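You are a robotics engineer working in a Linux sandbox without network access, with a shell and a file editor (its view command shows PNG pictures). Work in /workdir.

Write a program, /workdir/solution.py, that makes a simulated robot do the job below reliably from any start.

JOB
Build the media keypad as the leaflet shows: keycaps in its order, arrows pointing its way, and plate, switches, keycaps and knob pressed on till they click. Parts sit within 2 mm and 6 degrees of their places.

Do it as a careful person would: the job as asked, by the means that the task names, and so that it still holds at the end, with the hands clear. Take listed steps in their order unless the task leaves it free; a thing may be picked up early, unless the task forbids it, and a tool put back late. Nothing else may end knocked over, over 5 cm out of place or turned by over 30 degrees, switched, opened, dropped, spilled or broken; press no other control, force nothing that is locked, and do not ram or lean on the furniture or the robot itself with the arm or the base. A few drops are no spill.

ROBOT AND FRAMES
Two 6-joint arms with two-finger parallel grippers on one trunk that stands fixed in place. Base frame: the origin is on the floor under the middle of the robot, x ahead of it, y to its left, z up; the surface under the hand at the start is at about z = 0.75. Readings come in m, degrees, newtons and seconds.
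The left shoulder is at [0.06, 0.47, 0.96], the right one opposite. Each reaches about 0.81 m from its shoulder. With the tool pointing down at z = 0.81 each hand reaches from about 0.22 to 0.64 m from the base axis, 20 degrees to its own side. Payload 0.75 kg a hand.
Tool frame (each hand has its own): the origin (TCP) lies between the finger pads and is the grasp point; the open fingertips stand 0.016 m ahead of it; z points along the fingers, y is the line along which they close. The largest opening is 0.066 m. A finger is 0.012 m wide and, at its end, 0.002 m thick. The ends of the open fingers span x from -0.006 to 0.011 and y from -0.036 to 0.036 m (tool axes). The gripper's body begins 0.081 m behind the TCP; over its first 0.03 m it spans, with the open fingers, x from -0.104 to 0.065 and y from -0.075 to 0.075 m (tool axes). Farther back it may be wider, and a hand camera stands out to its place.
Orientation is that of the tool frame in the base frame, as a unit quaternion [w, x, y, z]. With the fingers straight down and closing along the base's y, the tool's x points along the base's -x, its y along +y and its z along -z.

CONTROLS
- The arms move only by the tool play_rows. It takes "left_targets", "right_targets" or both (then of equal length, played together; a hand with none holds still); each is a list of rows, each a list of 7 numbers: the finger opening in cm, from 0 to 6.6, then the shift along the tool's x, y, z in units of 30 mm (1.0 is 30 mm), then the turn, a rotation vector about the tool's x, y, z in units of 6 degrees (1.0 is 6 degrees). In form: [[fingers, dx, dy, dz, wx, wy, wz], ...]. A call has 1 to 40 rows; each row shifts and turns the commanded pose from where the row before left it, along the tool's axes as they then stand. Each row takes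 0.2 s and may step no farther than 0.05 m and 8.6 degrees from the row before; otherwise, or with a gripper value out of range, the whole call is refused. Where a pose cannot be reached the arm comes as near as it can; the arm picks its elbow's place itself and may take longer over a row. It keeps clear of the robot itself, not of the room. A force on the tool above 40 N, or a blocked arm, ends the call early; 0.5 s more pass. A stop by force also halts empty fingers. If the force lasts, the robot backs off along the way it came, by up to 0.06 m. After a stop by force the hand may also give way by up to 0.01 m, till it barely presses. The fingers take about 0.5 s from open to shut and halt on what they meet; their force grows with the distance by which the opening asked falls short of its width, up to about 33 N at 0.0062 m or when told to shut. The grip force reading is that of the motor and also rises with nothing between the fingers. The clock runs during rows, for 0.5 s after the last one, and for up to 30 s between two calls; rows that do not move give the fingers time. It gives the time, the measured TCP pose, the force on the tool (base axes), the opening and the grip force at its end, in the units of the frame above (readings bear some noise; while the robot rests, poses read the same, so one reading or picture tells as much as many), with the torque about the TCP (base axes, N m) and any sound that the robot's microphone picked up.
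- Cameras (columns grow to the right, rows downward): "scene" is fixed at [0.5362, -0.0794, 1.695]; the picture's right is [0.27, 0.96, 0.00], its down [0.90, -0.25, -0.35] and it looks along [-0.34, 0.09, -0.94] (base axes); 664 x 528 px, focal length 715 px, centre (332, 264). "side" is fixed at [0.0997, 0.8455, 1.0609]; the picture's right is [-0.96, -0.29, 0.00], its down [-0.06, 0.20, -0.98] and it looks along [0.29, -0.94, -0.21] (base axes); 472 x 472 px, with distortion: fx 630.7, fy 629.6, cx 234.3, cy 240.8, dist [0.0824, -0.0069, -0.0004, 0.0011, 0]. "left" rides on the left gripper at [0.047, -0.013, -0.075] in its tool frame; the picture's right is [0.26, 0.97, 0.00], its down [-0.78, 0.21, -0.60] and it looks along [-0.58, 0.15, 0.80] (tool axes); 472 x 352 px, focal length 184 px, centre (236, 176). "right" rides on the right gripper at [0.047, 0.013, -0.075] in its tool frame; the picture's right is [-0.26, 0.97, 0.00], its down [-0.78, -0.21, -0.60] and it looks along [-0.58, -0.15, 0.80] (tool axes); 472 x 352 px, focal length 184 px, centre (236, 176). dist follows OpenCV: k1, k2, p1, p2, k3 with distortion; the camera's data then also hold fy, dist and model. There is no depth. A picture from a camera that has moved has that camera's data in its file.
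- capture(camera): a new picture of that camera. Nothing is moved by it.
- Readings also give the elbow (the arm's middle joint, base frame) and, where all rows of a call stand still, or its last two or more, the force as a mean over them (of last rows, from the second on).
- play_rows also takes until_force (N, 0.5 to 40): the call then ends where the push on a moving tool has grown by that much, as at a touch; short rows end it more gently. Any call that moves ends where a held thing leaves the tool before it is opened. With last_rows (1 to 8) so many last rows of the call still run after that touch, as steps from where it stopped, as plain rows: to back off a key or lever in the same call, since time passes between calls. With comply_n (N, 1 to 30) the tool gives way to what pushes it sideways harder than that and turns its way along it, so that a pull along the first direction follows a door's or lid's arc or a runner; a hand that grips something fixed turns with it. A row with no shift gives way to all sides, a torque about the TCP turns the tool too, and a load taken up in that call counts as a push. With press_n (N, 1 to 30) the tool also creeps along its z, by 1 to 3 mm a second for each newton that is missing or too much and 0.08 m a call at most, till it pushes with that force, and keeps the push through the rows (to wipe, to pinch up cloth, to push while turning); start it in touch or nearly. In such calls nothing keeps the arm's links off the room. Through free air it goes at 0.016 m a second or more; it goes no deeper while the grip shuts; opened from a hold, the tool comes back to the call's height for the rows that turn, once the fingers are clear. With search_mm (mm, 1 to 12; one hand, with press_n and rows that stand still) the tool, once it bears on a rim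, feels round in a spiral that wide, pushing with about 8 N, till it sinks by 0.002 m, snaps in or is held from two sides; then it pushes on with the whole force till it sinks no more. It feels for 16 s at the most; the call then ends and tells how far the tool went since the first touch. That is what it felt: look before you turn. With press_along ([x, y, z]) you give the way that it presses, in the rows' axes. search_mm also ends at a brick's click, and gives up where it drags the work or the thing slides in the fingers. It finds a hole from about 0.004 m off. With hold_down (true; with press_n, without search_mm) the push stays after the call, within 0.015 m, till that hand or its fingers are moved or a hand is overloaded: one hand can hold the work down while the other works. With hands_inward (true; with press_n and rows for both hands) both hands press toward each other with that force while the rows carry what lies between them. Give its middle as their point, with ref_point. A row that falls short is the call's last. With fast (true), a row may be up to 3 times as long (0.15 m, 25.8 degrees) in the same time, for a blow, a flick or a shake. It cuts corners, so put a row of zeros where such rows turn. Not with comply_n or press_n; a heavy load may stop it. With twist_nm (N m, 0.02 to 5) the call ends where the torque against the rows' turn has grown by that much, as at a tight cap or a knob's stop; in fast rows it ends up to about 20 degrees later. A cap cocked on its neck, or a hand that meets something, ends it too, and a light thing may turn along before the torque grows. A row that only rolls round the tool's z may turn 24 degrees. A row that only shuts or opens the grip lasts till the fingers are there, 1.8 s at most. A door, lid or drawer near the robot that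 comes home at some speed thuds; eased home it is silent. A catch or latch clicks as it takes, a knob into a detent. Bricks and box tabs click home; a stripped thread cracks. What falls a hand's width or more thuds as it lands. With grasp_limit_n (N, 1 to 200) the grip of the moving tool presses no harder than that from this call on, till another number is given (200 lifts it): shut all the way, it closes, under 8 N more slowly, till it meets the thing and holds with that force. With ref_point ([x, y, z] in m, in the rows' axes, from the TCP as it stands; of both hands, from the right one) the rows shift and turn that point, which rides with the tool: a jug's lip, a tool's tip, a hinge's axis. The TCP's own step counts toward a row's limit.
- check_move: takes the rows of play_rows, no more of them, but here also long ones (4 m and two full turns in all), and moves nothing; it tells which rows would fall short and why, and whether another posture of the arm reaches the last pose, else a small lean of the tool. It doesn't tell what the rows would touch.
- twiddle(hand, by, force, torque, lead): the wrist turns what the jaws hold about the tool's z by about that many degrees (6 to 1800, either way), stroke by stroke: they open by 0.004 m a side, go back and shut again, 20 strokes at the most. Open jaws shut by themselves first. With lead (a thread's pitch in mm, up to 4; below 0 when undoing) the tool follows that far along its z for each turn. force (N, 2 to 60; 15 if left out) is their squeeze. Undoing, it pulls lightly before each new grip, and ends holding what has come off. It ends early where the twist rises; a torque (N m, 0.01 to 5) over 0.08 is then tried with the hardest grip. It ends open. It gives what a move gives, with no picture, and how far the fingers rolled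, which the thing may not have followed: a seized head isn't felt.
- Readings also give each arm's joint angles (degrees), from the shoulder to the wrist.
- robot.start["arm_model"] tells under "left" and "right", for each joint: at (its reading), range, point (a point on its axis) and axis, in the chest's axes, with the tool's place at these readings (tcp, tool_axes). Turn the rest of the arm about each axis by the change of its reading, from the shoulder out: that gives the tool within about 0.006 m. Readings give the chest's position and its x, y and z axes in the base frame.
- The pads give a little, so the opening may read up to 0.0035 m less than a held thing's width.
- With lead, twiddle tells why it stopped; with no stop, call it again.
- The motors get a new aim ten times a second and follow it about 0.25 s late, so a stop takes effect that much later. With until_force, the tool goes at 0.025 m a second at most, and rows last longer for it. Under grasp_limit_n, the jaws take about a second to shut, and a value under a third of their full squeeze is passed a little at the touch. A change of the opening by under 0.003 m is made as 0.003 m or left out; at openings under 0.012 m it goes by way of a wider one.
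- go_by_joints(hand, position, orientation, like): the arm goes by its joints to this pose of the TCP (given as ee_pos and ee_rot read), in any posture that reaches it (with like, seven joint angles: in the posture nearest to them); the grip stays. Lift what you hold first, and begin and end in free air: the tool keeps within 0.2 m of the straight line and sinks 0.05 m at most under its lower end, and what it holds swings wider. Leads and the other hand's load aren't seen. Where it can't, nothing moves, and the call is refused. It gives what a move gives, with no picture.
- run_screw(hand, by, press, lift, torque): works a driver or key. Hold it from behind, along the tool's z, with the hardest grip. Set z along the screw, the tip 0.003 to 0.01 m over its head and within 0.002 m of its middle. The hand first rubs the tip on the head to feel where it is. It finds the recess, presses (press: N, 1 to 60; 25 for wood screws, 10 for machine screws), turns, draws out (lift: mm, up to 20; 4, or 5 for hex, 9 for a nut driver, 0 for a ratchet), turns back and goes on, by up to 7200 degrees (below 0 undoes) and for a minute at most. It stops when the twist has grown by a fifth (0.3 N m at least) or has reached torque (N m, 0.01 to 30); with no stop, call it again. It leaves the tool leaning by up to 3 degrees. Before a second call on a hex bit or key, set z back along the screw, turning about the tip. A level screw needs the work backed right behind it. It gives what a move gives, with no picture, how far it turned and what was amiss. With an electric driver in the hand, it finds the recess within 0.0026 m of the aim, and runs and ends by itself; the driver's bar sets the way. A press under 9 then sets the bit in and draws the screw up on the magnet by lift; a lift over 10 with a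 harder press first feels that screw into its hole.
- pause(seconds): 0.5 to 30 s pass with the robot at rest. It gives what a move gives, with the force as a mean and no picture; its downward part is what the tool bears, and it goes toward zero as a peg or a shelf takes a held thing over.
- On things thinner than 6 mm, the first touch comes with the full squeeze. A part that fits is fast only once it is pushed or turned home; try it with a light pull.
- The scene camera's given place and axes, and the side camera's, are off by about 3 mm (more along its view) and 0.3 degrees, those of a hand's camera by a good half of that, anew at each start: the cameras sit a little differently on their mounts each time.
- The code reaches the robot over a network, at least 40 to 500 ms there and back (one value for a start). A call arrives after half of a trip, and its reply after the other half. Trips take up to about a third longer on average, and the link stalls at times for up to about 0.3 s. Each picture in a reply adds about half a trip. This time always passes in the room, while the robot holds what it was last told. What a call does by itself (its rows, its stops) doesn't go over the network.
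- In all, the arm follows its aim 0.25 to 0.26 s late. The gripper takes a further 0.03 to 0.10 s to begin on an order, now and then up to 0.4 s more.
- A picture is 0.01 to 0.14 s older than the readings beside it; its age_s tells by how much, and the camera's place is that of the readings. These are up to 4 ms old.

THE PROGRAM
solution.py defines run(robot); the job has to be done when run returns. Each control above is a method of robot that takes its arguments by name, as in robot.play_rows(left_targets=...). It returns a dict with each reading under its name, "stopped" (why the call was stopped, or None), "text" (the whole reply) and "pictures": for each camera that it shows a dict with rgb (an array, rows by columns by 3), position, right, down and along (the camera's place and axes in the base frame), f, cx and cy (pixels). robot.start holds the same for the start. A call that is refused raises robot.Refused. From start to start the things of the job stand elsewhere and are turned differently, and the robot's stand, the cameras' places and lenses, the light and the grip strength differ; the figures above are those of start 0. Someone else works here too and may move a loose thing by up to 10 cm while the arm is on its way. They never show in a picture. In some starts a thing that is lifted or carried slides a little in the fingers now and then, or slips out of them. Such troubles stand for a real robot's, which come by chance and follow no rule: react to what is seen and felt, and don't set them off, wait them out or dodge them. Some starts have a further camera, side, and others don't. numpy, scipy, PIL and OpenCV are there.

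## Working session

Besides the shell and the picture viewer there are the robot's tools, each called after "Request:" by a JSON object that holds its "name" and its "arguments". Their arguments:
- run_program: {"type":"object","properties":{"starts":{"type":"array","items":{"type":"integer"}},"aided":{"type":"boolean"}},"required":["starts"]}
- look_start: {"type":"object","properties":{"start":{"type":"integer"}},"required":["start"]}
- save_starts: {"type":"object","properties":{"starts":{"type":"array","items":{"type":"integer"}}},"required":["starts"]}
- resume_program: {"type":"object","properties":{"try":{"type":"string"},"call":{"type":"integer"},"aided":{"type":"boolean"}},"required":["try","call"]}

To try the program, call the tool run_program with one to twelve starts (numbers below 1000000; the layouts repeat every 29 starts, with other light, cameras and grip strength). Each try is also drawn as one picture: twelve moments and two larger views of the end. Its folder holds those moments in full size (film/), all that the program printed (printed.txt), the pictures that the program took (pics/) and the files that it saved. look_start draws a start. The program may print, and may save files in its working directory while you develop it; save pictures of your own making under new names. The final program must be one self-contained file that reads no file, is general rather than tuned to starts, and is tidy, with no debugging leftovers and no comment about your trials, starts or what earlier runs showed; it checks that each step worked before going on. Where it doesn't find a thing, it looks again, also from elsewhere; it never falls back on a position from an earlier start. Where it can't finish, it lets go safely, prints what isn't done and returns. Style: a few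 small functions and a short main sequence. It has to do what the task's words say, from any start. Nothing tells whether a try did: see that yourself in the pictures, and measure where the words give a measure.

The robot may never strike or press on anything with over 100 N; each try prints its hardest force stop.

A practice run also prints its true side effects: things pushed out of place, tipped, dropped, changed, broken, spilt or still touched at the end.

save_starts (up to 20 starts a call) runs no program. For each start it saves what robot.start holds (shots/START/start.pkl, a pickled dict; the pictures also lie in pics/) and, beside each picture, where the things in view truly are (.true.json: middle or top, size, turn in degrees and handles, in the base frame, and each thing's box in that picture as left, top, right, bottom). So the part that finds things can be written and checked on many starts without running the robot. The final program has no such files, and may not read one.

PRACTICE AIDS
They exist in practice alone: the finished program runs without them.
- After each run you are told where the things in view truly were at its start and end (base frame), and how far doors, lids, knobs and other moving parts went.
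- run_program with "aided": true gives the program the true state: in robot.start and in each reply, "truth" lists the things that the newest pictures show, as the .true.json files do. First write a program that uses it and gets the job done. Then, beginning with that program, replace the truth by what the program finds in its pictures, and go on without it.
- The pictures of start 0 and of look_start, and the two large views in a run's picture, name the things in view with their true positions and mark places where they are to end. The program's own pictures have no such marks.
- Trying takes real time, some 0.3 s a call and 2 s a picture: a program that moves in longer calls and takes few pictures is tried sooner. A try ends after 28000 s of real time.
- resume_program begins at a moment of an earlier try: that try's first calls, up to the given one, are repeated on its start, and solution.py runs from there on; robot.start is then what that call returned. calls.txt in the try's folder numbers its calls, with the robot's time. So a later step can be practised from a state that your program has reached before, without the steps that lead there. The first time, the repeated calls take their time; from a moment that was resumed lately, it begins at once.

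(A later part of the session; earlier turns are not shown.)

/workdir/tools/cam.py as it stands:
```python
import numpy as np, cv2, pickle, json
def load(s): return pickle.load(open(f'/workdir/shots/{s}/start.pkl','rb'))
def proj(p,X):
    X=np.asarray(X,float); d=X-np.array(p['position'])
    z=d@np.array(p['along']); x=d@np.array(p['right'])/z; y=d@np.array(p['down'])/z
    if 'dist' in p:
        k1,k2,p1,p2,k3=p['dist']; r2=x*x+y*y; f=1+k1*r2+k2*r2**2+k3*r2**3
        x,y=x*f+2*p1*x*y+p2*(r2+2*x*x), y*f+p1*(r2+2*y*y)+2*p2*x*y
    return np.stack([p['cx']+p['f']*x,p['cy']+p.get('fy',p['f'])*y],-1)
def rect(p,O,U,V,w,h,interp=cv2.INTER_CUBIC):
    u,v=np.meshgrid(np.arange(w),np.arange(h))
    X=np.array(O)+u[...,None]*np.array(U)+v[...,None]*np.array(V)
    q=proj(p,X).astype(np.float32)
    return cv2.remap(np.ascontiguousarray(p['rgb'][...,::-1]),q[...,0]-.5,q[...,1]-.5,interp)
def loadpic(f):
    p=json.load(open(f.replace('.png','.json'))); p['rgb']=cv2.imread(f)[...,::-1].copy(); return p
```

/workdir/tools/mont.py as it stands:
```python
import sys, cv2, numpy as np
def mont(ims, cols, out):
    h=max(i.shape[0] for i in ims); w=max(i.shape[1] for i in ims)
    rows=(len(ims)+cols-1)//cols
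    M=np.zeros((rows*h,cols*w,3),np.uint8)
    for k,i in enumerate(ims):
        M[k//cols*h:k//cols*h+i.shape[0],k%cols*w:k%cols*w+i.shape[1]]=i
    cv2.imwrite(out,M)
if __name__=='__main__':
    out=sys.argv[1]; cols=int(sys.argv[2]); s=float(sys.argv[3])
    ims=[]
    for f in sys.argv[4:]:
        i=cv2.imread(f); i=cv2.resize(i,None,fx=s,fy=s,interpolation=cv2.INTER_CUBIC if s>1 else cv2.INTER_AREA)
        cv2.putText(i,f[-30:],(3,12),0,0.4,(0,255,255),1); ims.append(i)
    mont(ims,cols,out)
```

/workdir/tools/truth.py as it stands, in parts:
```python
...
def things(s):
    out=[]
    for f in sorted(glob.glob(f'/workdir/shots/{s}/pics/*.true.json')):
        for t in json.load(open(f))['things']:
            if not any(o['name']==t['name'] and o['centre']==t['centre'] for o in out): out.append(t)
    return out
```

View /workdir/tmp/a.png

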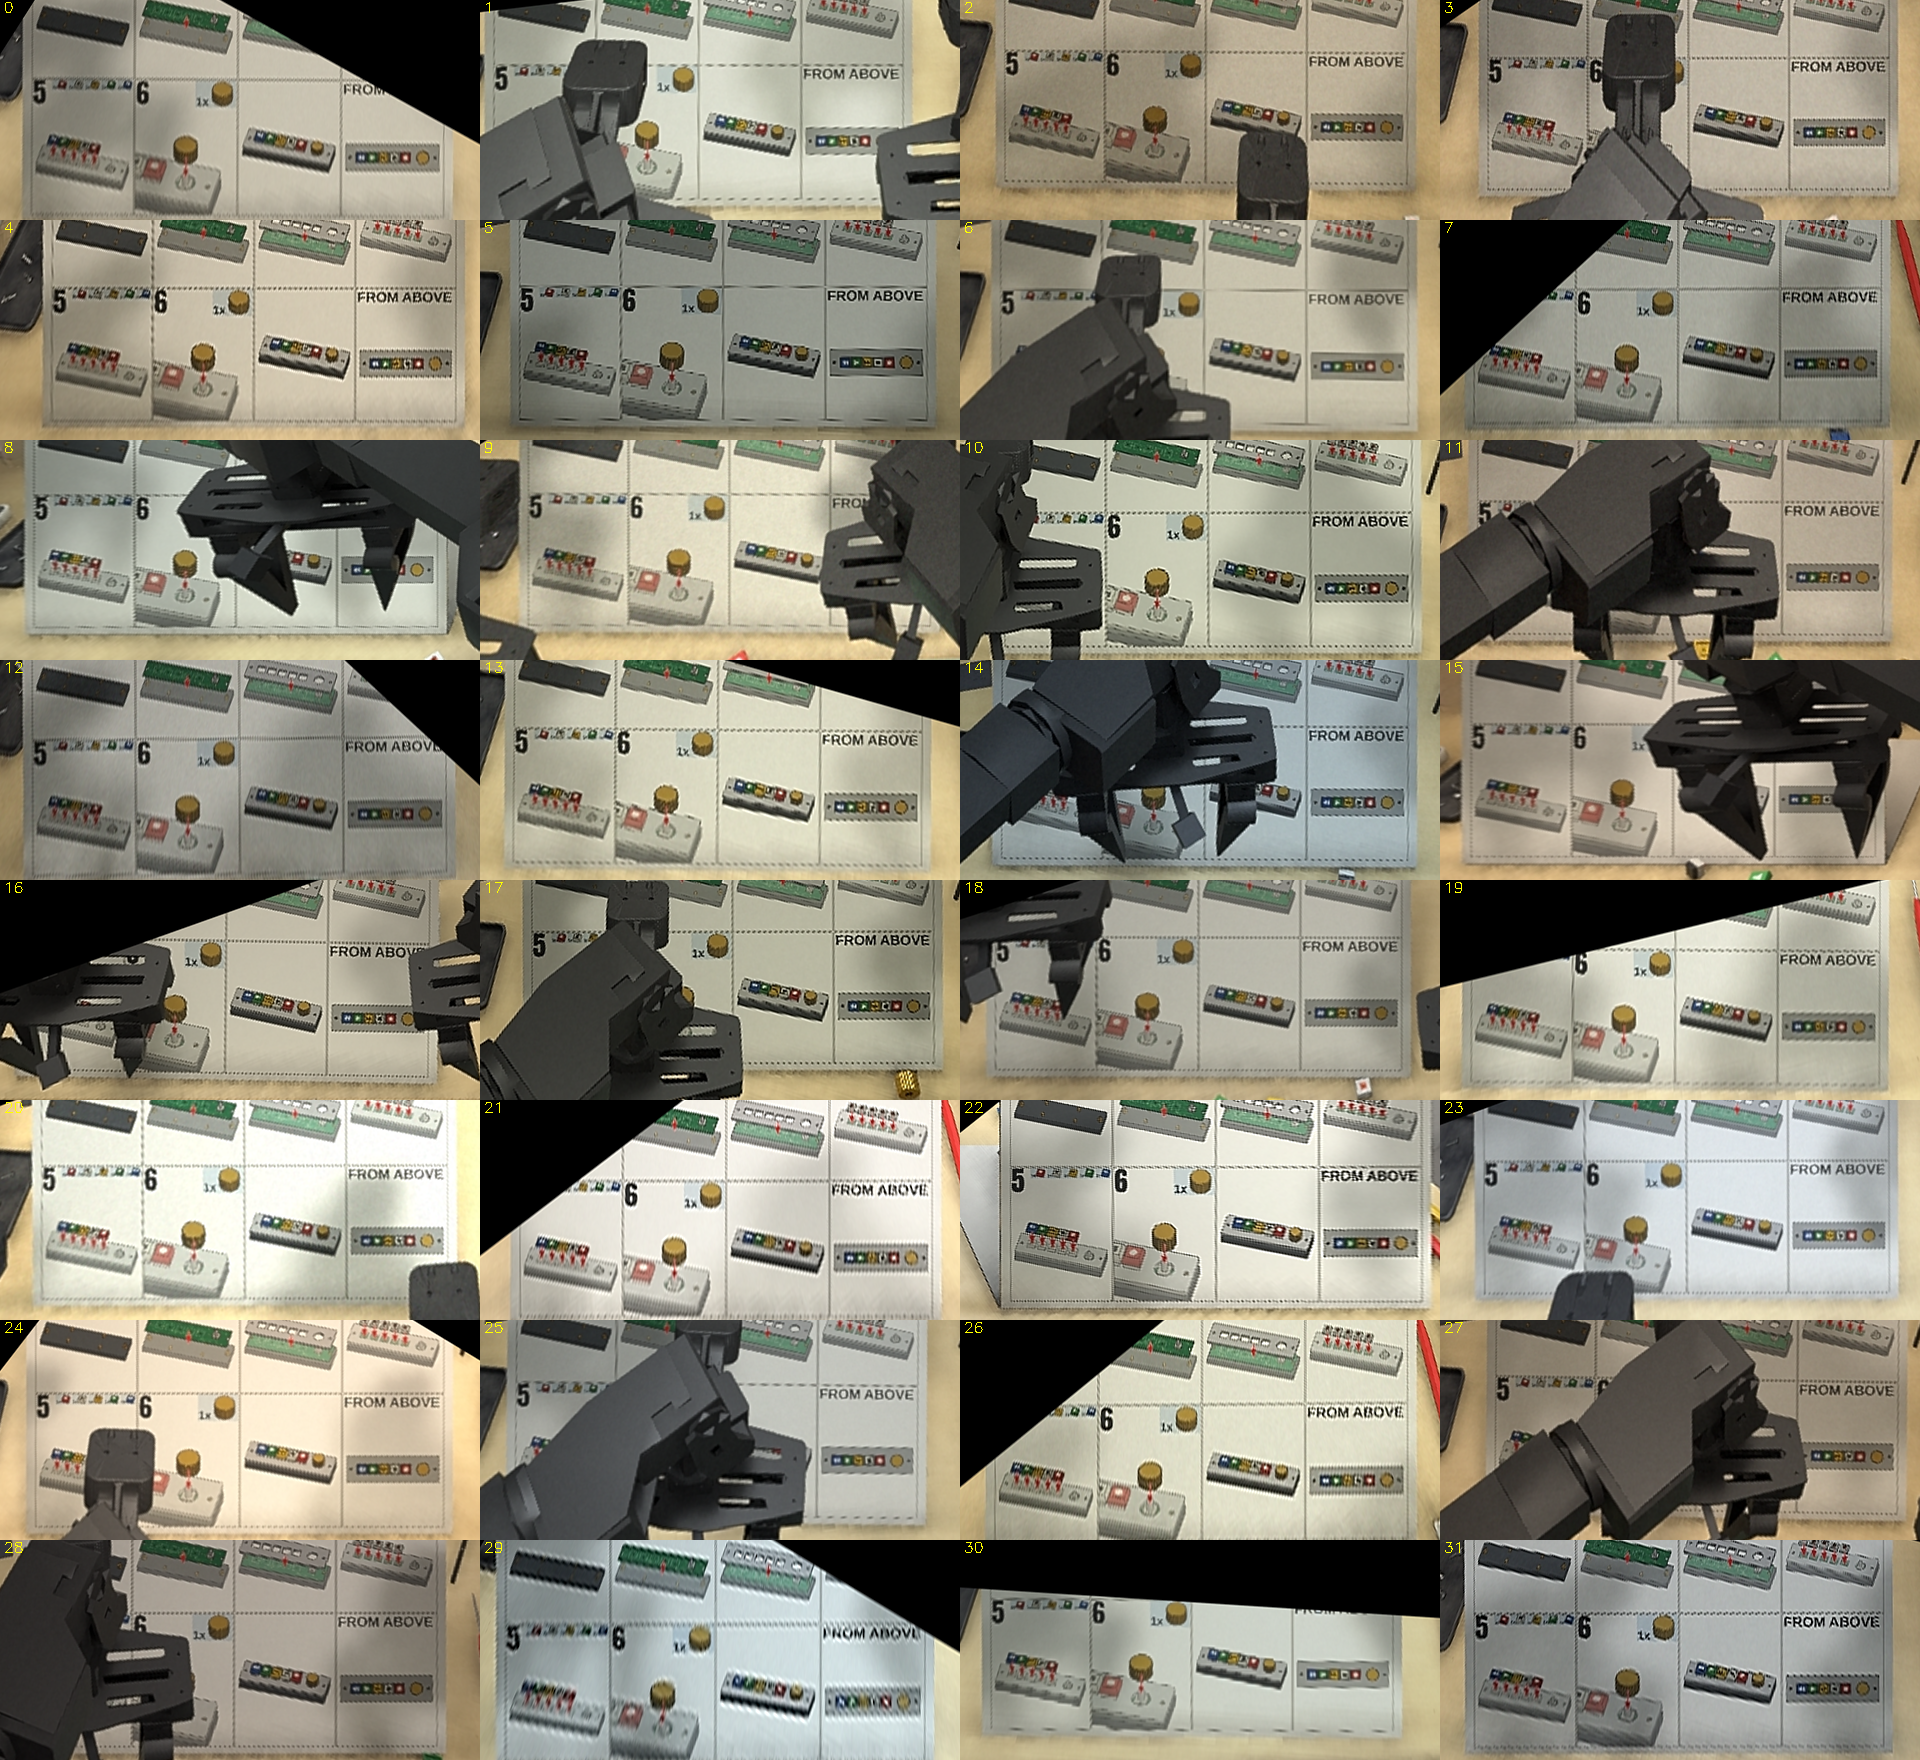

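```bash
cd /workdir; python3 - <<'E'
import sys; sys.path.insert(0,'tools')
from cam import *
for s in range(0,40,4):
    d=load(s); print(s,d['arm_model']['left']['point'][1],d['arm_model']['right']['point'][1],d['chest position'],d['left_ee_pos'],d['right_ee_pos'])
E
cat > solution.py <<'E'
import numpy as np, os, pickle, time
from scipy.spatial.transform import Rotation as Rot
def pose(r,h):
    q=r[h+'_ee_rot']; return np.array(r[h+'_ee_pos']),Rot.from_quat([q[1],q[2],q[3],q[0]]).as_matrix()
DOWN=np.diag([-1.,1,-1])
def ori(yaw,pitch=0): return Rot.from_euler('z',yaw,degrees=True).as_matrix()@DOWN@Rot.from_euler('y',pitch,degrees=True).as_matrix()
def rows(p,R,p1,R1,w):
    rv=Rot.from_matrix(R.T@R1).as_rotvec(); n=int(max(1,np.ceil(np.linalg.norm(p1-p)/.04),np.ceil(np.degrees(np.linalg.norm(rv))/8)))
    out=[]
    for i in range(n):
        Ri=R@Rot.from_rotvec(rv*i/n).as_matrix()
        out.append([w*100,*(Ri.T@(p1-p)/n/.03),*(np.degrees(rv)/n/6)])
    return [[float(v) for v in r] for r in out]
def run(robot):
    print(os.getcwd(),os.listdir('.'),os.path.exists('/workdir/tools'),[a for a in dir(robot) if a[0]!='_'])
    st={h:pose(robot.start,h) for h in('left','right')}
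    def go(h,p,R,w=.066):
        p=np.array(p); t=time.time()
        r=getattr(robot,'play_rows')(**{h+'_targets':rows(*st[h],p,R,w)})
        st[h]=(p,R); q,Q=pose(r,h)
        print(h,p,'err',np.round((q-p)*1000,1),np.round(np.degrees(Rot.from_matrix(Q@R.T).as_rotvec()),1),r[h+'_wrist_force'],r['stopped'],list(r.get('pictures',{})),round(time.time()-t,2))
        return r
    r=go('right',[.25,-.40,1.0],ori(0)); print(r['text'])
    r=go('left',[.25,.40,1.0],ori(0))
    t=time.time(); r=robot.capture(camera='scene'); print(r['text'],time.time()-t)
    for p,R in [([.40,.10,.95],ori(0)),([.35,.094,.85],ori(0)),([.35,.094,.81],ori(0)),([.35,.094,.81],ori(-90)),([.35,.094,.81],ori(-177)),([.35,.094,.85],ori(-90)),([.385,.255,.83],ori(0)),([.385,.255,.81],ori(-90,20)),([.295,.255,.81],ori(0)),([.247,.016,.80],ori(-26)),([.349,-.014,.80],ori(-26)),([.42,-.02,.88],ori(0,-20)),([.50,-.06,.85],ori(0,-25)),([.3,.3,.95],ori(0))]:
        go('left',p,R); t=time.time(); robot.capture(camera='left'); print('cap',time.time()-t)
    print(robot.check_move(left_targets=[[6.6,-15,0,0,0,0,0]])['text'])
E
```

```text
0 [0.06, 0.47, 0.0] [0.06, -0.47, 0.0] [0.0, -0.0001, 0.96] [0.2807, 0.071, 1.0431] [0.3317, -0.2551, 1.0911]
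4 [0.06, 0.47, 0.0] [0.06, -0.47, 0.0] [-0.0001, 0.0001, 0.96] [0.2794, 0.0744, 1.0478] [0.3428, -0.2399, 1.09]
8 [0.06, 0.47, 0.0] [0.06, -0.47, 0.0] [0.0001, -0.0001, 0.96] [0.2979, 0.192, 1.0892] [0.3473, -0.0521, 0.971]
12 [0.06, 0.47, 0.0] [0.06, -0.47, 0.0] [0.0001, -0.0, 0.9598] [0.3176, 0.1565, 1.0354] [0.2777, -0.0794, 1.0577]
16 [0.06, 0.47, 0.0] [0.06, -0.47, 0.0] [-0.0001, 0.0001, 0.9601] [0.3496, 0.2298, 1.0067] [0.3371, -0.1021, 1.0266]
20 [0.06, 0.47, 0.0] [0.06, -0.47, 0.0] [0.0, -0.0002, 0.96] [0.326, 0.313, 1.0669] [0.3504, 0.0039, 0.9702]
24 [0.06, 0.47, 0.0] [0.06, -0.47, 0.0] [0.0001, 0.0, 0.9601] [0.3836, 0.1637, 0.9726] [0.379, -0.1725, 0.9732]
28 [0.06, 0.47, 0.0] [0.06, -0.47, 0.0] [0.0001, -0.0, 0.9599] [0.3883, 0.3369, 1.0314] [0.3498, -0.0364, 0.9969]
32 [0.06, 0.47, 0.0] [0.06, -0.47, 0.0] [-0.0001, -0.0, 0.9599] [0.3973, 0.247, 1.0061] [0.3477, -0.0535, 0.9979]
36 [0.06, 0.47, 0.0] [0.06, -0.47, 0.0] [-0.0, -0.0, 0.9599] [0.319, 0.1522, 1.0382] [0.3259, -0.1356, 1.0006]
```

Request:
{"name": "run_program", "arguments": {"starts": [0], "aided": true}}

```text
start 0: the program ran to its end; ended at 39 s after 32 calls; force stops 0; side effects: none; picture: runs/003_start0/film.png
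truly, at the start (base frame, m): keypad case middle [0.351, 0.094, 0.774], turned 3.0 degrees; keypad circuit board middle [0.385, 0.255, 0.779], turned -90.0 degrees; switch plate middle [0.295, 0.255, 0.771], turned -90.0 degrees; key switch middle [0.256, -0.157, 0.768], turned -98.0 degrees; key switch middle [0.247, 0.016, 0.768], turned 154.0 degrees; key switch middle [0.226, 0.127, 0.757], turned 175.0 degrees; key switch middle [0.223, -0.247, 0.757], turned 48.0 degrees; key switch middle [0.462, -0.039, 0.757], turned 90.0 degrees; keycap middle [0.415, -0.104, 0.765], turned 30.0 degrees; keycap middle [0.416, -0.053, 0.765], turned -170.0 degrees; keycap middle [0.349, -0.014, 0.765], turned 167.0 degrees; keycap middle [0.436, 0.017, 0.765], turned 20.0 degrees; keycap middle [0.229, -0.044, 0.762], turned -109.0 degrees; knurled knob middle [0.309, -0.234, 0.769], turned -143.0 degrees; project board middle [0.34, 0.06, 0.759], turned -90.0 degrees; leaflet middle [0.568, 0.06, 0.883], turned -90.0 degrees
truly, at the end (base frame, m): keypad case middle [0.351, 0.094, 0.774], turned 3.0 degrees; keypad circuit board middle [0.385, 0.255, 0.779], turned -90.0 degrees; switch plate middle [0.295, 0.255, 0.771], turned -90.0 degrees; key switch middle [0.256, -0.157, 0.768], turned -98.0 degrees; key switch middle [0.247, 0.016, 0.768], turned 154.0 degrees; key switch middle [0.226, 0.127, 0.757], turned 175.0 degrees; key switch middle [0.223, -0.247, 0.757], turned 48.0 degrees; key switch middle [0.462, -0.039, 0.757], turned 90.0 degrees; keycap middle [0.415, -0.104, 0.765], turned 30.0 degrees; keycap middle [0.416, -0.053, 0.765], turned -170.0 degrees; keycap middle [0.349, -0.014, 0.765], turned 167.0 degrees; keycap middle [0.436, 0.017,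 0.765], turned 20.0 degrees; keycap middle [0.229, -0.044, 0.762], turned -109.0 degrees; knurled knob middle [0.309, -0.234, 0.769], turned -143.0 degrees; steel parts dish middle [0.388, 0.449, 0.771], turned 1.0 degrees; ruler middle [0.25, 0.538, 0.751], turned -91.0 degrees

left_width: 0.066
left_grasp_force: 0.1
left_joint angles: [61.0, 20.6, 0.0, 65.0, 0.0, 95.7, 60.8]
left_elbow: [0.1379, 0.3289, 1.22]
right_ee_pos: [0.2516, -0.3975, 1.0019]
right_ee_rot: [0.001, 0.002, 1.0, 0.002]
right_wrist_force: [4.8, 2.8, 3.2]
right_wrist_torque: [0.01, 0.08, -0.13]
right_width: 0.066
right_grasp_force: 0.1
right_joint angles: [20.6, -28.7, 0.0, 128.3, 0.2, 80.3, 20.7]
right_elbow: [-0.0261, -0.5021, 1.2519]
right joints allow a turn about the tool's z of: [150.0, -190.0]
chest position: [0.0, -0.0001, 0.96]
chest axes: [[1.0, 0.0, 0.0], [0.0, 1.0, 0.0], [0.0, 0.0, 1.0]]
left [0.25 0.4  1.  ] err [ 0.  -2.2 -0.3] [-0.6  0.2  0. ] [6.1, -2.3, 2.8] None [] 1.37
taken 0.5191676616668701
left [0.4  0.1  0.95] err [0.8 3.8 1. ] [-0.2  0.3  0. ] [-8.7, 9.8, -2.0] None [] 1.45
cap 0.3658890724182129
left [0.35  0.094 0.85 ] err [ 2.6 -2.   6.6] [-0.7 -0.2 -0.1] [0.4, 0.2, 4.1] None [] 0.67
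cap 0.3630199432373047
left [0.35  0.094 0.81 ] err [ 2.4 -2.   6.5] [-0.7 -0.2  0. ] [1.9, -1.6, 1.8] None [] 0.57
cap 0.3991720676422119
left [0.35  0.094 0.81 ] err [1.2 0.1 2.5] [-0.2  0.1  0.5] [-2.4, 3.8, 1.9] None [] 1.76
cap 0.3601255416870117
left [0.35  0.094 0.81 ] err [ 2.  -0.2  2.4] [-0.3 -0.1  1. ] [0.3, -1.0, 2.3] None [] 1.68
cap 0.45115113258361816
left [0.35  0.094 0.85 ] err [ -2.    4.4 -10. ] [ 1.1  0.9 -0.3] [-0.1, 0.6, -5.4] None [] 1.65
cap 0.42117929458618164
left [0.385 0.255 0.83 ] err [-2.1 -3.4 -4.5] [ 0.   0.9 -0.3] [7.9, -6.7, -4.7] None [] 1.72
cap 0.4360816478729248
left [0.385 0.255 0.81 ] err [-1.5  0.6  0.8] [-0.6  0.2  0.7] [-5.7, 5.5, 2.8] None [] 1.7
cap 0.3651869297027588
left [0.295 0.255 0.81 ] err [ 1.8 -0.5 -2.8] [-0.3  0.6  0. ] [6.0, -4.4, -4.6] None [] 1.73
cap 0.4415116310119629
left [0.247 0.016 0.8  ] err [-0.1  3.4  0.5] [-0.  -0.1  0.5] [-4.1, 10.3, 2.5] None [] 1.24
cap 0.3641495704650879
left [ 0.349 -0.014  0.8  ] err [-0.4  2.7  0.1] [0.2 0.1 0.3] [-8.2, 14.4, 1.6] None [] 0.81
cap 0.3483295440673828
left [ 0.42 -0.02  0.88] err [ -1.4   3.1 -10.3] [ 1.1  0.9 -0.3] [-3.6, 8.1, -2.8] None [] 1.05
cap 0.42973947525024414
left [ 0.5  -0.06  0.85] err [-49.1  23.4  16. ] [ 0.2  3.4 -0.1] [-4.7, 7.6, 1.9] None [] 0.75
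cap 0.31327033042907715
left [0.3  0.3  0.95] err [-41.4  22.   26. ] [-0.6  2.9  0.2] [5.4, -4.9, 1.7] None [] 1.84
cap 0.38358378410339355
left hand would fall short: row 1 (row 1: the arm is stretched; short by 0.104 m and 0.0 degrees; no clear posture reaches the last pose from here)
```

```bash
cd /workdir; ls runs/003_start0 runs/003_start0/pics | head -70; head -12 runs/003_start0/printed.txt; head -5 runs/003_start0/calls.txt; cd runs/003_start0/pics; python3 /workdir/tools/mont.py /workdir/tmp/a.png 4 1 $(ls *left.png | sed -n 3,14p)
```

```text
runs/003_start0:
calls.txt
film
film.png
pics
printed.txt
solution.py

runs/003_start0/pics:
000_left.json
000_left.png
000_right.json
000_right.png
000_scene.json
000_scene.png
000_side.json
000_side.png
003_scene.json
003_scene.png
005_left.json
005_left.png
007_left.json
007_left.png
010_left.json
010_left.png
012_left.json
012_left.png
015_left.json
015_left.png
017_left.json
017_left.png
020_left.json
020_left.png
022_left.json
022_left.png
025_left.json
025_left.png
027_left.json
027_left.png
029_left.json
029_left.png
032_left.json
032_left.png
034_left.json
034_left.png
036_left.json
036_left.png
/workdir/runs/003_start0 ['.link', 'solution.py', 'printed.txt', 'pics'] True ['Refused', 'start']
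right [ 0.25 -0.4   1.  ] err [1.6 2.5 1.9] [ 0.2 -0.1 -0.2] [4.8, 2.8, 3.2] None [] 0.94
time: 1.6
left_ee_pos: [0.2807, 0.0711, 1.0431]
left_ee_rot: [-0.005, 0.002, 1.0, 0.009]
left_wrist_force: [1.5, -2.8, 1.4]
left_wrist_torque: [0.05, 0.03, -0.01]
left_width: 0.066
left_grasp_force: 0.1
left_joint angles: [61.0, 20.6, 0.0, 65.0, 0.0, 95.7, 60.8]
left_elbow: [0.1379, 0.3289, 1.22]
right_ee_pos: [0.2516, -0.3975, 1.0019]
1 1.6 s play_rows
2 4.0 s play_rows
3 4.2 s capture
4 6.7 s play_rows
5 6.8 s capture
```

View /workdir/tmp/a.png

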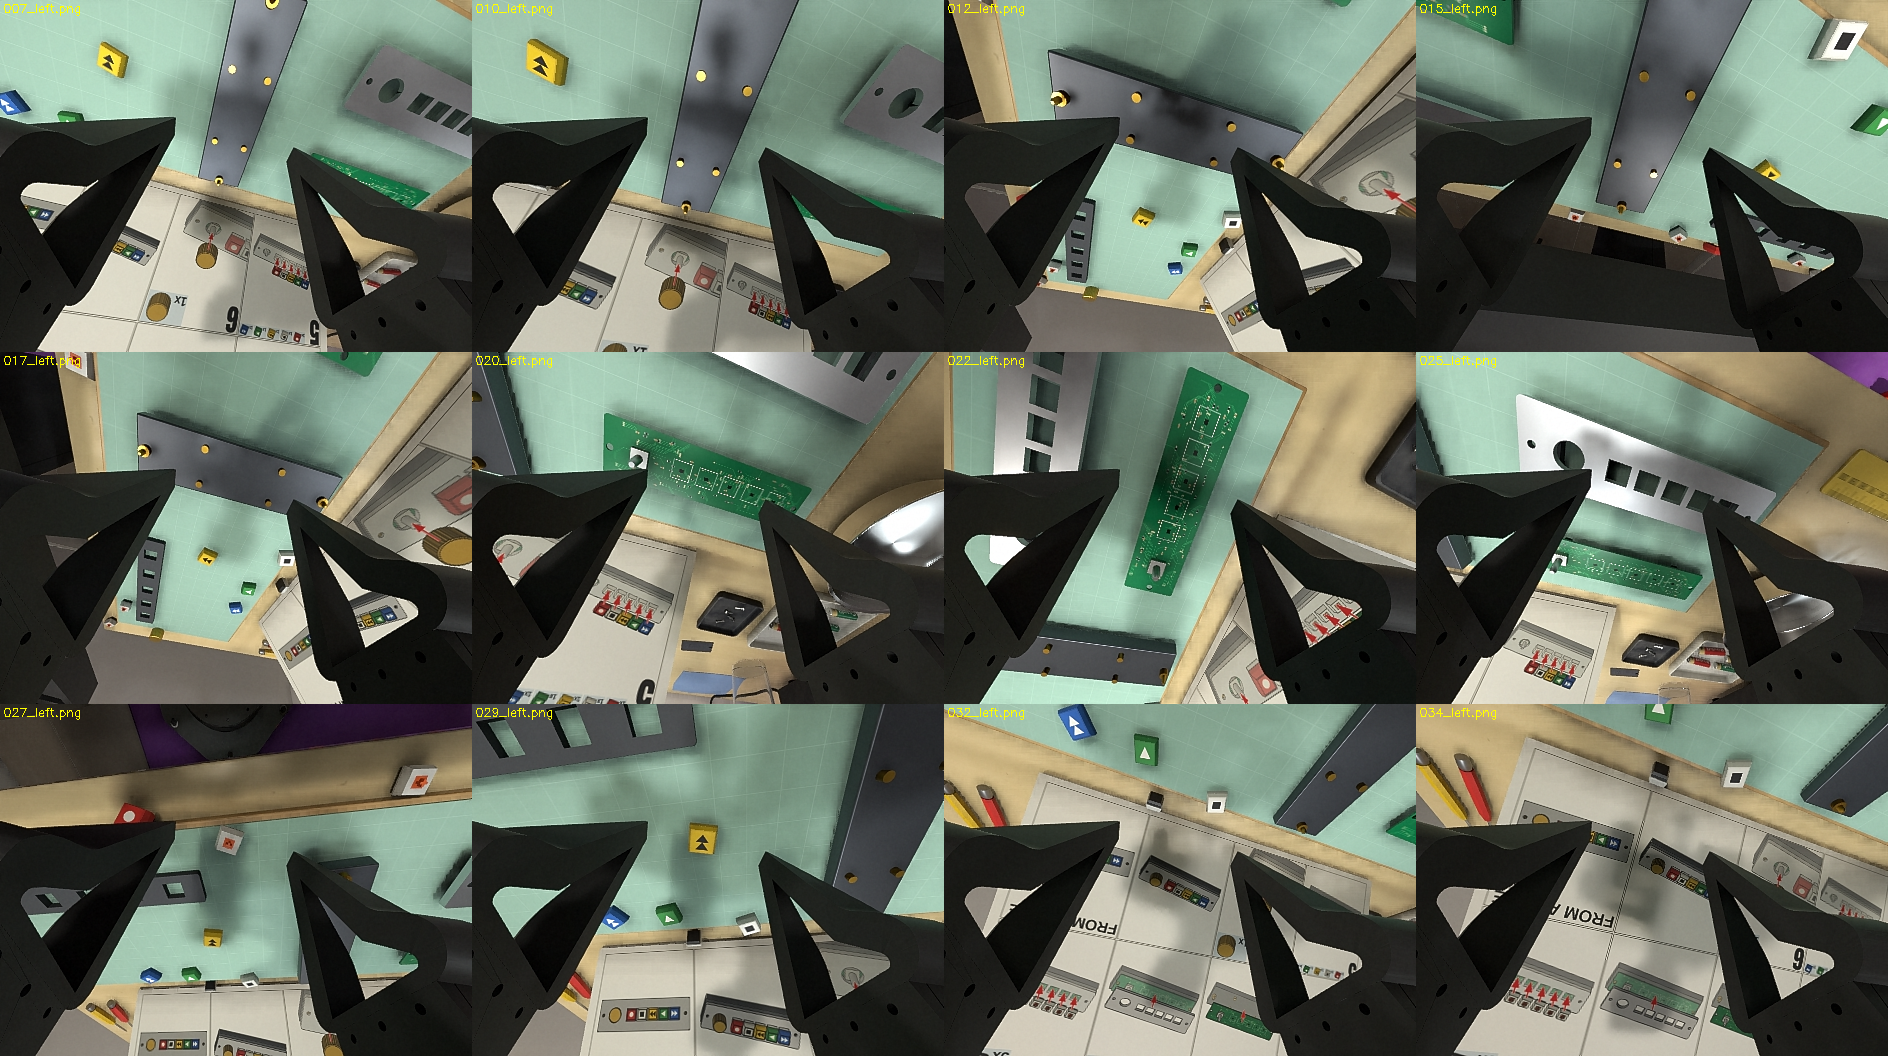

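```bash
cd /workdir; cat > tools/crop.py <<'E'
import sys,cv2
from mont import mont
# out cols scale  file:x0,y0,x1,y1 ...
out=sys.argv[1]; cols=int(sys.argv[2]); size=int(sys.argv[3]); ims=[]
for a in sys.argv[4:]:
    f,b=a.split(':'); x0,y0,x1,y1=map(int,b.split(','))
    i=cv2.imread(f)[y0:y1,x0:x1]; s=size/max(i.shape[:2]); ims.append(cv2.resize(i,None,fx=s,fy=s,interpolation=cv2.INTER_CUBIC))
mont(ims,cols,out)
E
P=runs/003_start0/pics; python3 tools/crop.py tmp/a.png 3 560 $P/029_left.png:115,270,345,352 $P/027_left.png:205,115,255,160 $P/027_left.png:385,55,445,100 $P/012_left.png:95,40,215,160 $P/022_left.png:170,170,260,260 $P/020_left.png:125,55,235,145
```

```text
(no output)
```

View /workdir/tmp/a.png

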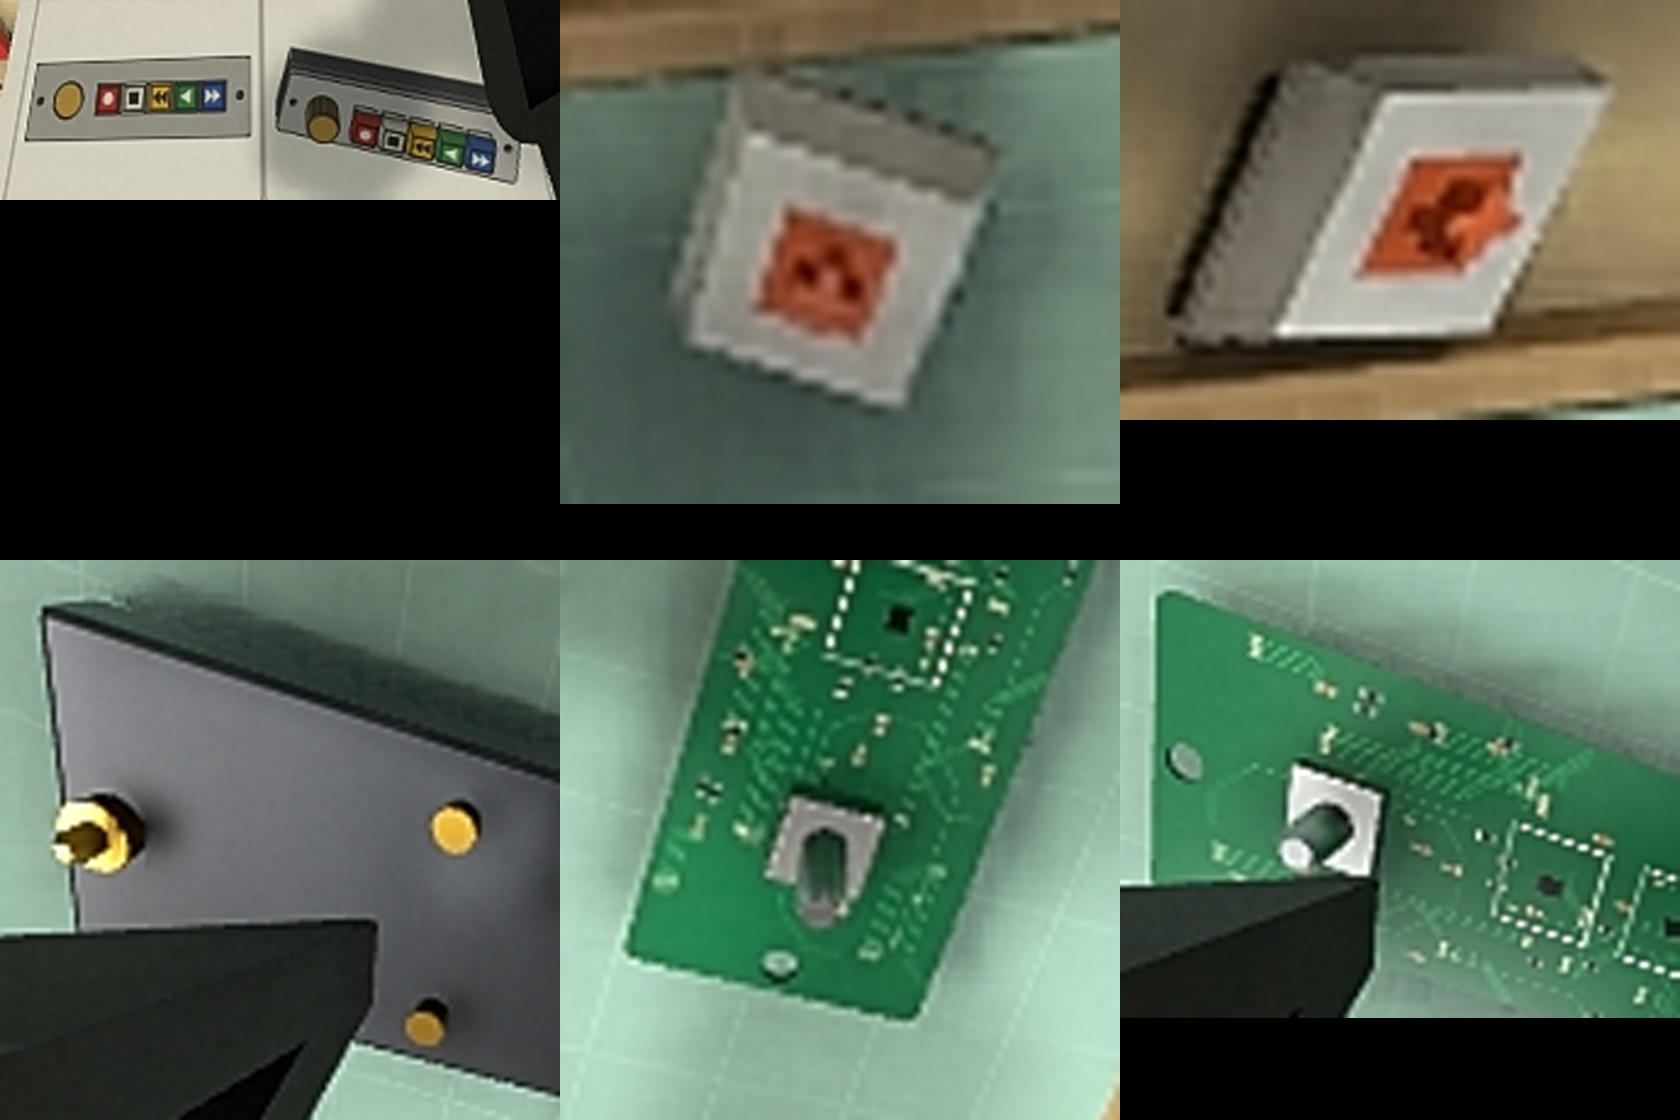

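```bash
cd /workdir; cat > tools/kin.py <<'E'
import numpy as np
from scipy.spatial.transform import Rotation as Rot
J=[0,1,3,4,5,6]
def rot(v): return Rot.from_rotvec(v).as_matrix()
def frame(R,p):
    T=np.eye(4); T[:3,:3]=R; T[:3,3]=p; return T
class Kin:
    def __init__(s,start,h):
        m=start['arm_model'][h]; c=np.array([0,0,.96])
        s.q0=np.radians(np.array(m['at'])[J]); s.pt=np.array(m['point'])[J]+c; ax=np.array(m['axis'])[J]; s.ax=ax/np.linalg.norm(ax,axis=1)[:,None]
        s.lim=np.radians(np.array(m['range'])[J])
        s.T0=frame(Rot.from_matrix(np.array(m['tool_axes']).T).as_matrix(),np.array(m['tcp'])+c)
    def fk(s,q,jac=False):
        T=np.eye(4); A=[];P=[]
        Rs=Rot.from_rotvec(s.ax*(q-s.q0)[:,None]).as_matrix()
        for R,a,p in zip(Rs,s.ax,s.pt):
            A.append(T[:3,:3]@a); P.append(T[:3,:3]@p+T[:3,3]); T=T@frame(R,p-R@p)
        T=T@s.T0
        if not jac: return T
        A=np.array(A);P=np.array(P)
        return T,np.vstack([np.cross(A,T[:3,3]-P).T,A.T]),P
    def ik(s,T,q):
        q=np.array(q,float)
        for _ in range(60):
            F,Jm,_=s.fk(q,True); e=np.r_[T[:3,3]-F[:3,3],Rot.from_matrix(T[:3,:3]@F[:3,:3].T).as_rotvec()]
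            if np.abs(e).max()<1e-7: break
            d=np.linalg.solve(Jm.T@Jm+1e-6*np.eye(6),Jm.T@e); q+=d*min(1,.4/np.abs(d).max())
        return q
def pose(r,h):
    q=r[h+'_ee_rot']; return frame(Rot.from_quat([q[1],q[2],q[3],q[0]]).as_matrix(),r[h+'_ee_pos'])
def joints(r,h): return np.radians(np.array(r[h+'_joint angles'])[J])
DOWN=np.diag([-1.,1,-1])
def ori(yaw,pitch=0): return Rot.from_euler('z',yaw,degrees=True).as_matrix()@DOWN@Rot.from_euler('y',pitch,degrees=True).as_matrix()
def rows(Ta,Tb,w,step=.04):
    p,R,p1,R1=Ta[:3,3],Ta[:3,:3],Tb[:3,3],Tb[:3,:3]
    rv=Rot.from_matrix(R.T@R1).as_rotvec(); n=int(max(1,np.ceil(np.linalg.norm(p1-p)/step),np.ceil(np.degrees(np.linalg.norm(rv))/8)))
    out=[]
    for i in range(n):
        Ri=R@Rot.from_rotvec(rv*i/n).as_matrix()
        out.append([w*100,*(Ri.T@(p1-p)/n/.03),*(np.degrees(rv)/n/6)])
    return [[float(v) for v in r] for r in out]
E
python3 - <<'E'
import sys; sys.path.insert(0,'tools')
from cam import *; from kin import *
np.set_printoptions(precision=4,suppress=True,linewidth=150)
for s in (0,4,8):
  d=load(s)
  for h in('left','right'):
    k=Kin(d,h); T,Jm,P=k.fk(np.zeros(6),True); print(s,h,T[:3,3],T[:3,:3].ravel()); 
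    if s==0: print(P,Jm[3:].T)
    p=d['pictures'][h]; T=pose(d,h); print('cam',T[:3,:3].T@(p['position']-T[:3,3]),(T[:3,:3].T@np.array([p['right'],p['down'],p['along']]).T).T.ravel())
E
cat > solution.py <<'E'
import sys; sys.path.insert(0,'/workdir/tools')
from kin import *
import pickle
def run(robot):
    log=[]
    st={h:pose(robot.start,h) for h in('left','right')}
    def go(h,T,w=.066,pic=None):
        r=robot.play_rows(**{h+'_targets':rows(st[h],T,w)}); st[h]=T
        e=dict(h=h,cmd=T,r=r)
        if pic: e['pic']=robot.capture(camera=h)['pictures'][h]
        log.append(e); return r
    go('right',frame(ori(0),[.25,-.40,1.0])); 
    k=Kin(robot.start,'left')
    T=frame(ori(0),[.36,.12,.85]); r=go('left',T); q=k.ik(T,joints(r,'left'))
    for j in range(6):
        for d in [.2]*3+[.4]*6+[-.4]*8+[-.1]*4+[.4]*4+[.1]*4:
            q[j]+=np.radians(d); go('left',k.fk(q)); log[-1]['j']=j; log[-1]['q']=q.copy()
    pickle.dump((robot.start,log),open('log.pkl','wb'))
E
```

```text
0 left [0.1194 0.47   1.7597] [ 1.      0.0008 -0.0008 -0.0008  1.     -0.0001  0.0008  0.0001  1.    ]
[[0.06   0.47   0.9119]
 [0.06   0.47   0.96  ]
 [0.1196 0.47   1.26  ]
 [0.1196 0.47   1.46  ]
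 [0.1195 0.47   1.56  ]
 [0.1195 0.47   1.6647]] [[ 0.      0.     -1.    ]
 [ 0.      1.      0.    ]
 [ 0.      1.      0.    ]
 [ 0.      0.0001 -1.    ]
 [-0.      1.      0.    ]
 [ 0.      0.0001 -1.    ]]
cam [ 0.0466 -0.0135 -0.0763] [ 0.2567  0.9665 -0.0011 -0.7758  0.2052 -0.5967 -0.5765  0.154   0.8024]
0 right [ 0.1194 -0.47    1.7597] [ 1.     -0.001  -0.0009  0.001   1.      0.      0.0009 -0.      1.    ]
[[ 0.06   -0.47    0.912 ]
 [ 0.06   -0.47    0.96  ]
 [ 0.1195 -0.47    1.26  ]
 [ 0.1195 -0.47    1.46  ]
 [ 0.1196 -0.47    1.56  ]
 [ 0.1196 -0.47    1.6647]] [[ 0.      0.      1.    ]
 [-0.      1.      0.    ]
 [-0.      1.      0.    ]
 [-0.      0.      1.    ]
 [-0.0002  1.     -0.    ]
 [-0.0001 -0.      1.    ]]
cam [ 0.0465  0.0119 -0.0751] [-0.2562  0.9667 -0.0011 -0.7749 -0.206  -0.5976 -0.5778 -0.1522  0.8018]
4 left [0.1194 0.4701 1.7598] [ 1.      0.0009 -0.001  -0.0009  1.     -0.      0.001   0.      1.    ]
cam [ 0.0463 -0.0124 -0.0758] [ 0.2563  0.9666 -0.0021 -0.776   0.2044 -0.5967 -0.5764  0.1545  0.8025]
4 right [ 0.1196 -0.47    1.7598] [ 1.     -0.0008 -0.0008  0.0008  1.      0.0001  0.0008 -0.0001  1.    ]
cam [ 0.0465  0.0132 -0.0753] [-0.2568  0.9665 -0.0011 -0.7755 -0.2067 -0.5966 -0.5768 -0.1523  0.8027]
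8 left [0.1194 0.47   1.7598] [ 1.      0.0008 -0.0009 -0.0008  1.     -0.0001  0.0009  0.0001  1.    ]
cam [ 0.0467 -0.0115 -0.0762] [ 0.2556  0.9668 -0.0006 -0.7761  0.2048 -0.5964 -0.5765  0.1529  0.8026]
8 right [ 0.1195 -0.47    1.7597] [ 1.     -0.0008 -0.0006  0.0008  1.      0.      0.0006 -0.      1.    ]
cam [ 0.0469  0.0141 -0.0752] [-0.2592  0.9658 -0.0005 -0.7753 -0.2084 -0.5964 -0.5761 -0.1541  0.8028]
```

Request:
{"name": "run_program", "arguments": {"starts": [0]}}

```text
start 0: the program ran to its end; ended at 152 s after 176 calls; force stops 0; side effects: none; picture: runs/004_start0/film.png
truly, at the start (base frame, m): keypad case middle [0.351, 0.094, 0.774], turned 3.0 degrees; keypad circuit board middle [0.385, 0.255, 0.779], turned -90.0 degrees; switch plate middle [0.295, 0.255, 0.771], turned -90.0 degrees; key switch middle [0.256, -0.157, 0.768], turned -98.0 degrees; key switch middle [0.247, 0.016, 0.768], turned 154.0 degrees; key switch middle [0.226, 0.127, 0.757], turned 175.0 degrees; key switch middle [0.223, -0.247, 0.757], turned 48.0 degrees; key switch middle [0.462, -0.039, 0.757], turned 90.0 degrees; keycap middle [0.415, -0.104, 0.765], turned 30.0 degrees; keycap middle [0.416, -0.053, 0.765], turned -170.0 degrees; keycap middle [0.349, -0.014, 0.765], turned 167.0 degrees; keycap middle [0.436, 0.017, 0.765], turned 20.0 degrees; keycap middle [0.229, -0.044, 0.762], turned -109.0 degrees; knurled knob middle [0.309, -0.234, 0.769], turned -143.0 degrees; project board middle [0.34, 0.06, 0.759], turned -90.0 degrees; leaflet middle [0.568, 0.06, 0.883], turned -90.0 degrees
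truly, at the end (base frame, m): keypad case middle [0.351, 0.094, 0.774], turned 3.0 degrees; keypad circuit board middle [0.385, 0.255, 0.779], turned -90.0 degrees; switch plate middle [0.295, 0.255, 0.771], turned -90.0 degrees; key switch middle [0.256, -0.157, 0.768], turned -98.0 degrees; key switch middle [0.247, 0.016, 0.768], turned 154.0 degrees; key switch middle [0.226, 0.127, 0.757], turned 175.0 degrees; key switch middle [0.223, -0.247, 0.757], turned 48.0 degrees; key switch middle [0.462, -0.039, 0.757], turned 90.0 degrees; keycap middle [0.415, -0.104, 0.765], turned 30.0 degrees; keycap middle [0.416, -0.053, 0.765], turned -170.0 degrees; keycap middle [0.349, -0.014, 0.765], turned 167.0 degrees; keycap middle [0.436, 0.017, 0.765], turned 20.0 degrees; keycap middle [0.229, -0.044, 0.762], turned -109.0 degrees; knurled knob middle [0.309, -0.234, 0.769], turned -143.0 degrees; project board middle [0.34, 0.06, 0.759], turned -90.0 degrees; leaflet middle [0.568, 0.06, 0.883], turned -90.0 degrees
```

```bash
cd /workdir; python3 - <<'E'
import sys; sys.path.insert(0,'tools')
from cam import *; from kin import *
np.set_printoptions(precision=2,suppress=True,linewidth=170)
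start,log=pickle.load(open('runs/004_start0/log.pkl','rb'))
k=Kin(start,'left')
q0=k.ik(log[1]['cmd'],joints(log[1]['r'],'left'))
print(np.degrees(q0), np.degrees(k.ik(pose(log[1]['r'],'left'),q0)-q0), np.degrees(joints(log[1]['r'],'left')-q0))
for j in range(6):
    L=[e for e in log if e.get('j')==j]
    M=np.array([np.degrees(k.ik(pose(e['r'],'left'),e['q'])-q0) for e in L])
    print(j,'cmd',np.array([np.degrees(e['q'][j]-q0[j]) for e in L])); print('  got',M[:,j]); print('  others range',np.ptp(M,axis=0))
try:
    import matplotlib; print('mpl')
except Exception as e: print(e)
E
```

```text
[49.39 29.03 89.59  0.04 61.42 49.33] [ 0.13 -0.47 -0.26  0.14  0.23  0.18] [ 0.11 -0.53 -0.29  0.16  0.18  0.17]
0 cmd [ 0.2  0.4  0.6  1.   1.4  1.8  2.2  2.6  3.   2.6  2.2  1.8  1.4  1.   0.6  0.2 -0.2 -0.3 -0.4 -0.5 -0.6 -0.2  0.2  0.6  1.   1.1  1.2  1.3  1.4]
  got [ 0.14  0.14  0.11  0.51  0.97  1.34  2.1   2.33  2.68  2.73  2.7   2.15  1.85  1.45  1.03  0.69  0.32  0.31  0.14  0.01 -0.16 -0.18 -0.21  0.41  0.8   0.81  0.78  1.01
  1.03]
  others range [2.93 0.36 0.33 0.59 0.62 0.44]
1 cmd [ 0.2  0.4  0.6  1.   1.4  1.8  2.2  2.6  3.   2.6  2.2  1.8  1.4  1.   0.6  0.2 -0.2 -0.3 -0.4 -0.5 -0.6 -0.2  0.2  0.6  1.   1.1  1.2  1.3  1.4]
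  got [-0.15 -0.14  0.14  0.37  0.79  0.99  1.64  1.96  2.51  2.5   2.5   2.53  2.28  2.21  1.58  1.26  0.69  0.6   0.4   0.43  0.32  0.29  0.28  0.28  0.41  0.38  0.49  0.87
  0.86]
  others range [0.31 2.68 0.24 0.35 0.79 0.46]
2 cmd [ 0.2  0.4  0.6  1.   1.4  1.8  2.2  2.6  3.   2.6  2.2  1.8  1.4  1.   0.6  0.2 -0.2 -0.3 -0.4 -0.5 -0.6 -0.2  0.2  0.6  1.   1.1  1.2  1.3  1.4]
  got [ 0.2   0.38  0.48  0.59  1.35  1.43  2.11  2.32  2.9   3.05  2.5   2.    1.67  1.43  0.95  0.43  0.05 -0.18 -0.33 -0.29 -0.34 -0.3   0.11  0.37  0.56  0.6   0.82  0.99
  1.17]
  others range [0.14 0.32 3.39 0.25 0.87 0.34]
3 cmd [ 0.2  0.4  0.6  1.   1.4  1.8  2.2  2.6  3.   2.6  2.2  1.8  1.4  1.   0.6  0.2 -0.2 -0.3 -0.4 -0.5 -0.6 -0.2  0.2  0.6  1.   1.1  1.2  1.3  1.4]
  got [ 0.25  0.35  0.73  1.29  1.67  1.67  2.15  2.63  3.08  3.1   2.59  2.04  2.04  1.42  1.01  1.01  0.4  -0.   -0.1  -0.1  -0.11 -0.12  0.37  0.88  1.06  1.33  1.33  1.51
  1.51]
  others range [0.12 0.19 0.42 3.21 0.76 0.45]
4 cmd [ 0.2  0.4  0.6  1.   1.4  1.8  2.2  2.6  3.   2.6  2.2  1.8  1.4  1.   0.6  0.2 -0.2 -0.3 -0.4 -0.5 -0.6 -0.2  0.2  0.6  1.   1.1  1.2  1.3  1.4]
  got [-0.07  0.74  0.36  1.1   1.18  1.91  2.26  2.25  2.86  2.78  2.47  2.14  1.74  1.33  1.03  0.58  0.23  0.25 -0.41 -0.29 -0.22 -0.39 -0.    0.24  0.94  0.93  0.9   1.55
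  1.55]
  others range [0.08 0.15 0.29 0.25 3.28 0.24]
5 cmd [ 0.2  0.4  0.6  1.   1.4  1.8  2.2  2.6  3.   2.6  2.2  1.8  1.4  1.   0.6  0.2 -0.2 -0.3 -0.4 -0.5 -0.6 -0.2  0.2  0.6  1.   1.1  1.2  1.3  1.4]
  got [-0.06  0.03  0.41  0.43  1.29  1.45  2.06  2.16  3.    2.63  2.63  2.11  1.91  1.69  0.81  0.8   0.1  -0.1  -0.1  -0.1  -0.09 -0.1  -0.08  0.05  0.85  0.84  0.95  1.13
  1.13]
  others range [0.07 0.1  0.21 0.36 0.77 3.09]
No module named 'matplotlib'
```

```bash
cd /workdir; python3 - <<'E'
import sys; sys.path.insert(0,'tools')
from cam import *; from truth import things; from mont import mont
ims=[]
def brd(s):
    T=things(s); b=[t for t in T if 'board'==t['name'][-5:] and 'project' in t['name']]
    return b[0] if b else None
for s in (0,4,33,24):
    d=load(s); p=d['pictures']['scene']; b=brd(s)
    a=np.radians(b['yaw']); U=np.array([np.cos(a),np.sin(a),0]); V=np.array([np.sin(a),-np.cos(a),0]); r=1/3000
    im=rect(p,np.array(b['centre'][:2]+[.761])-U*.31-V*.12,U*r,V*r,1860,720)
    ims.append(im)
mont(ims[:2],1,'tmp/a.png')
E
```

```text
(no output)
```

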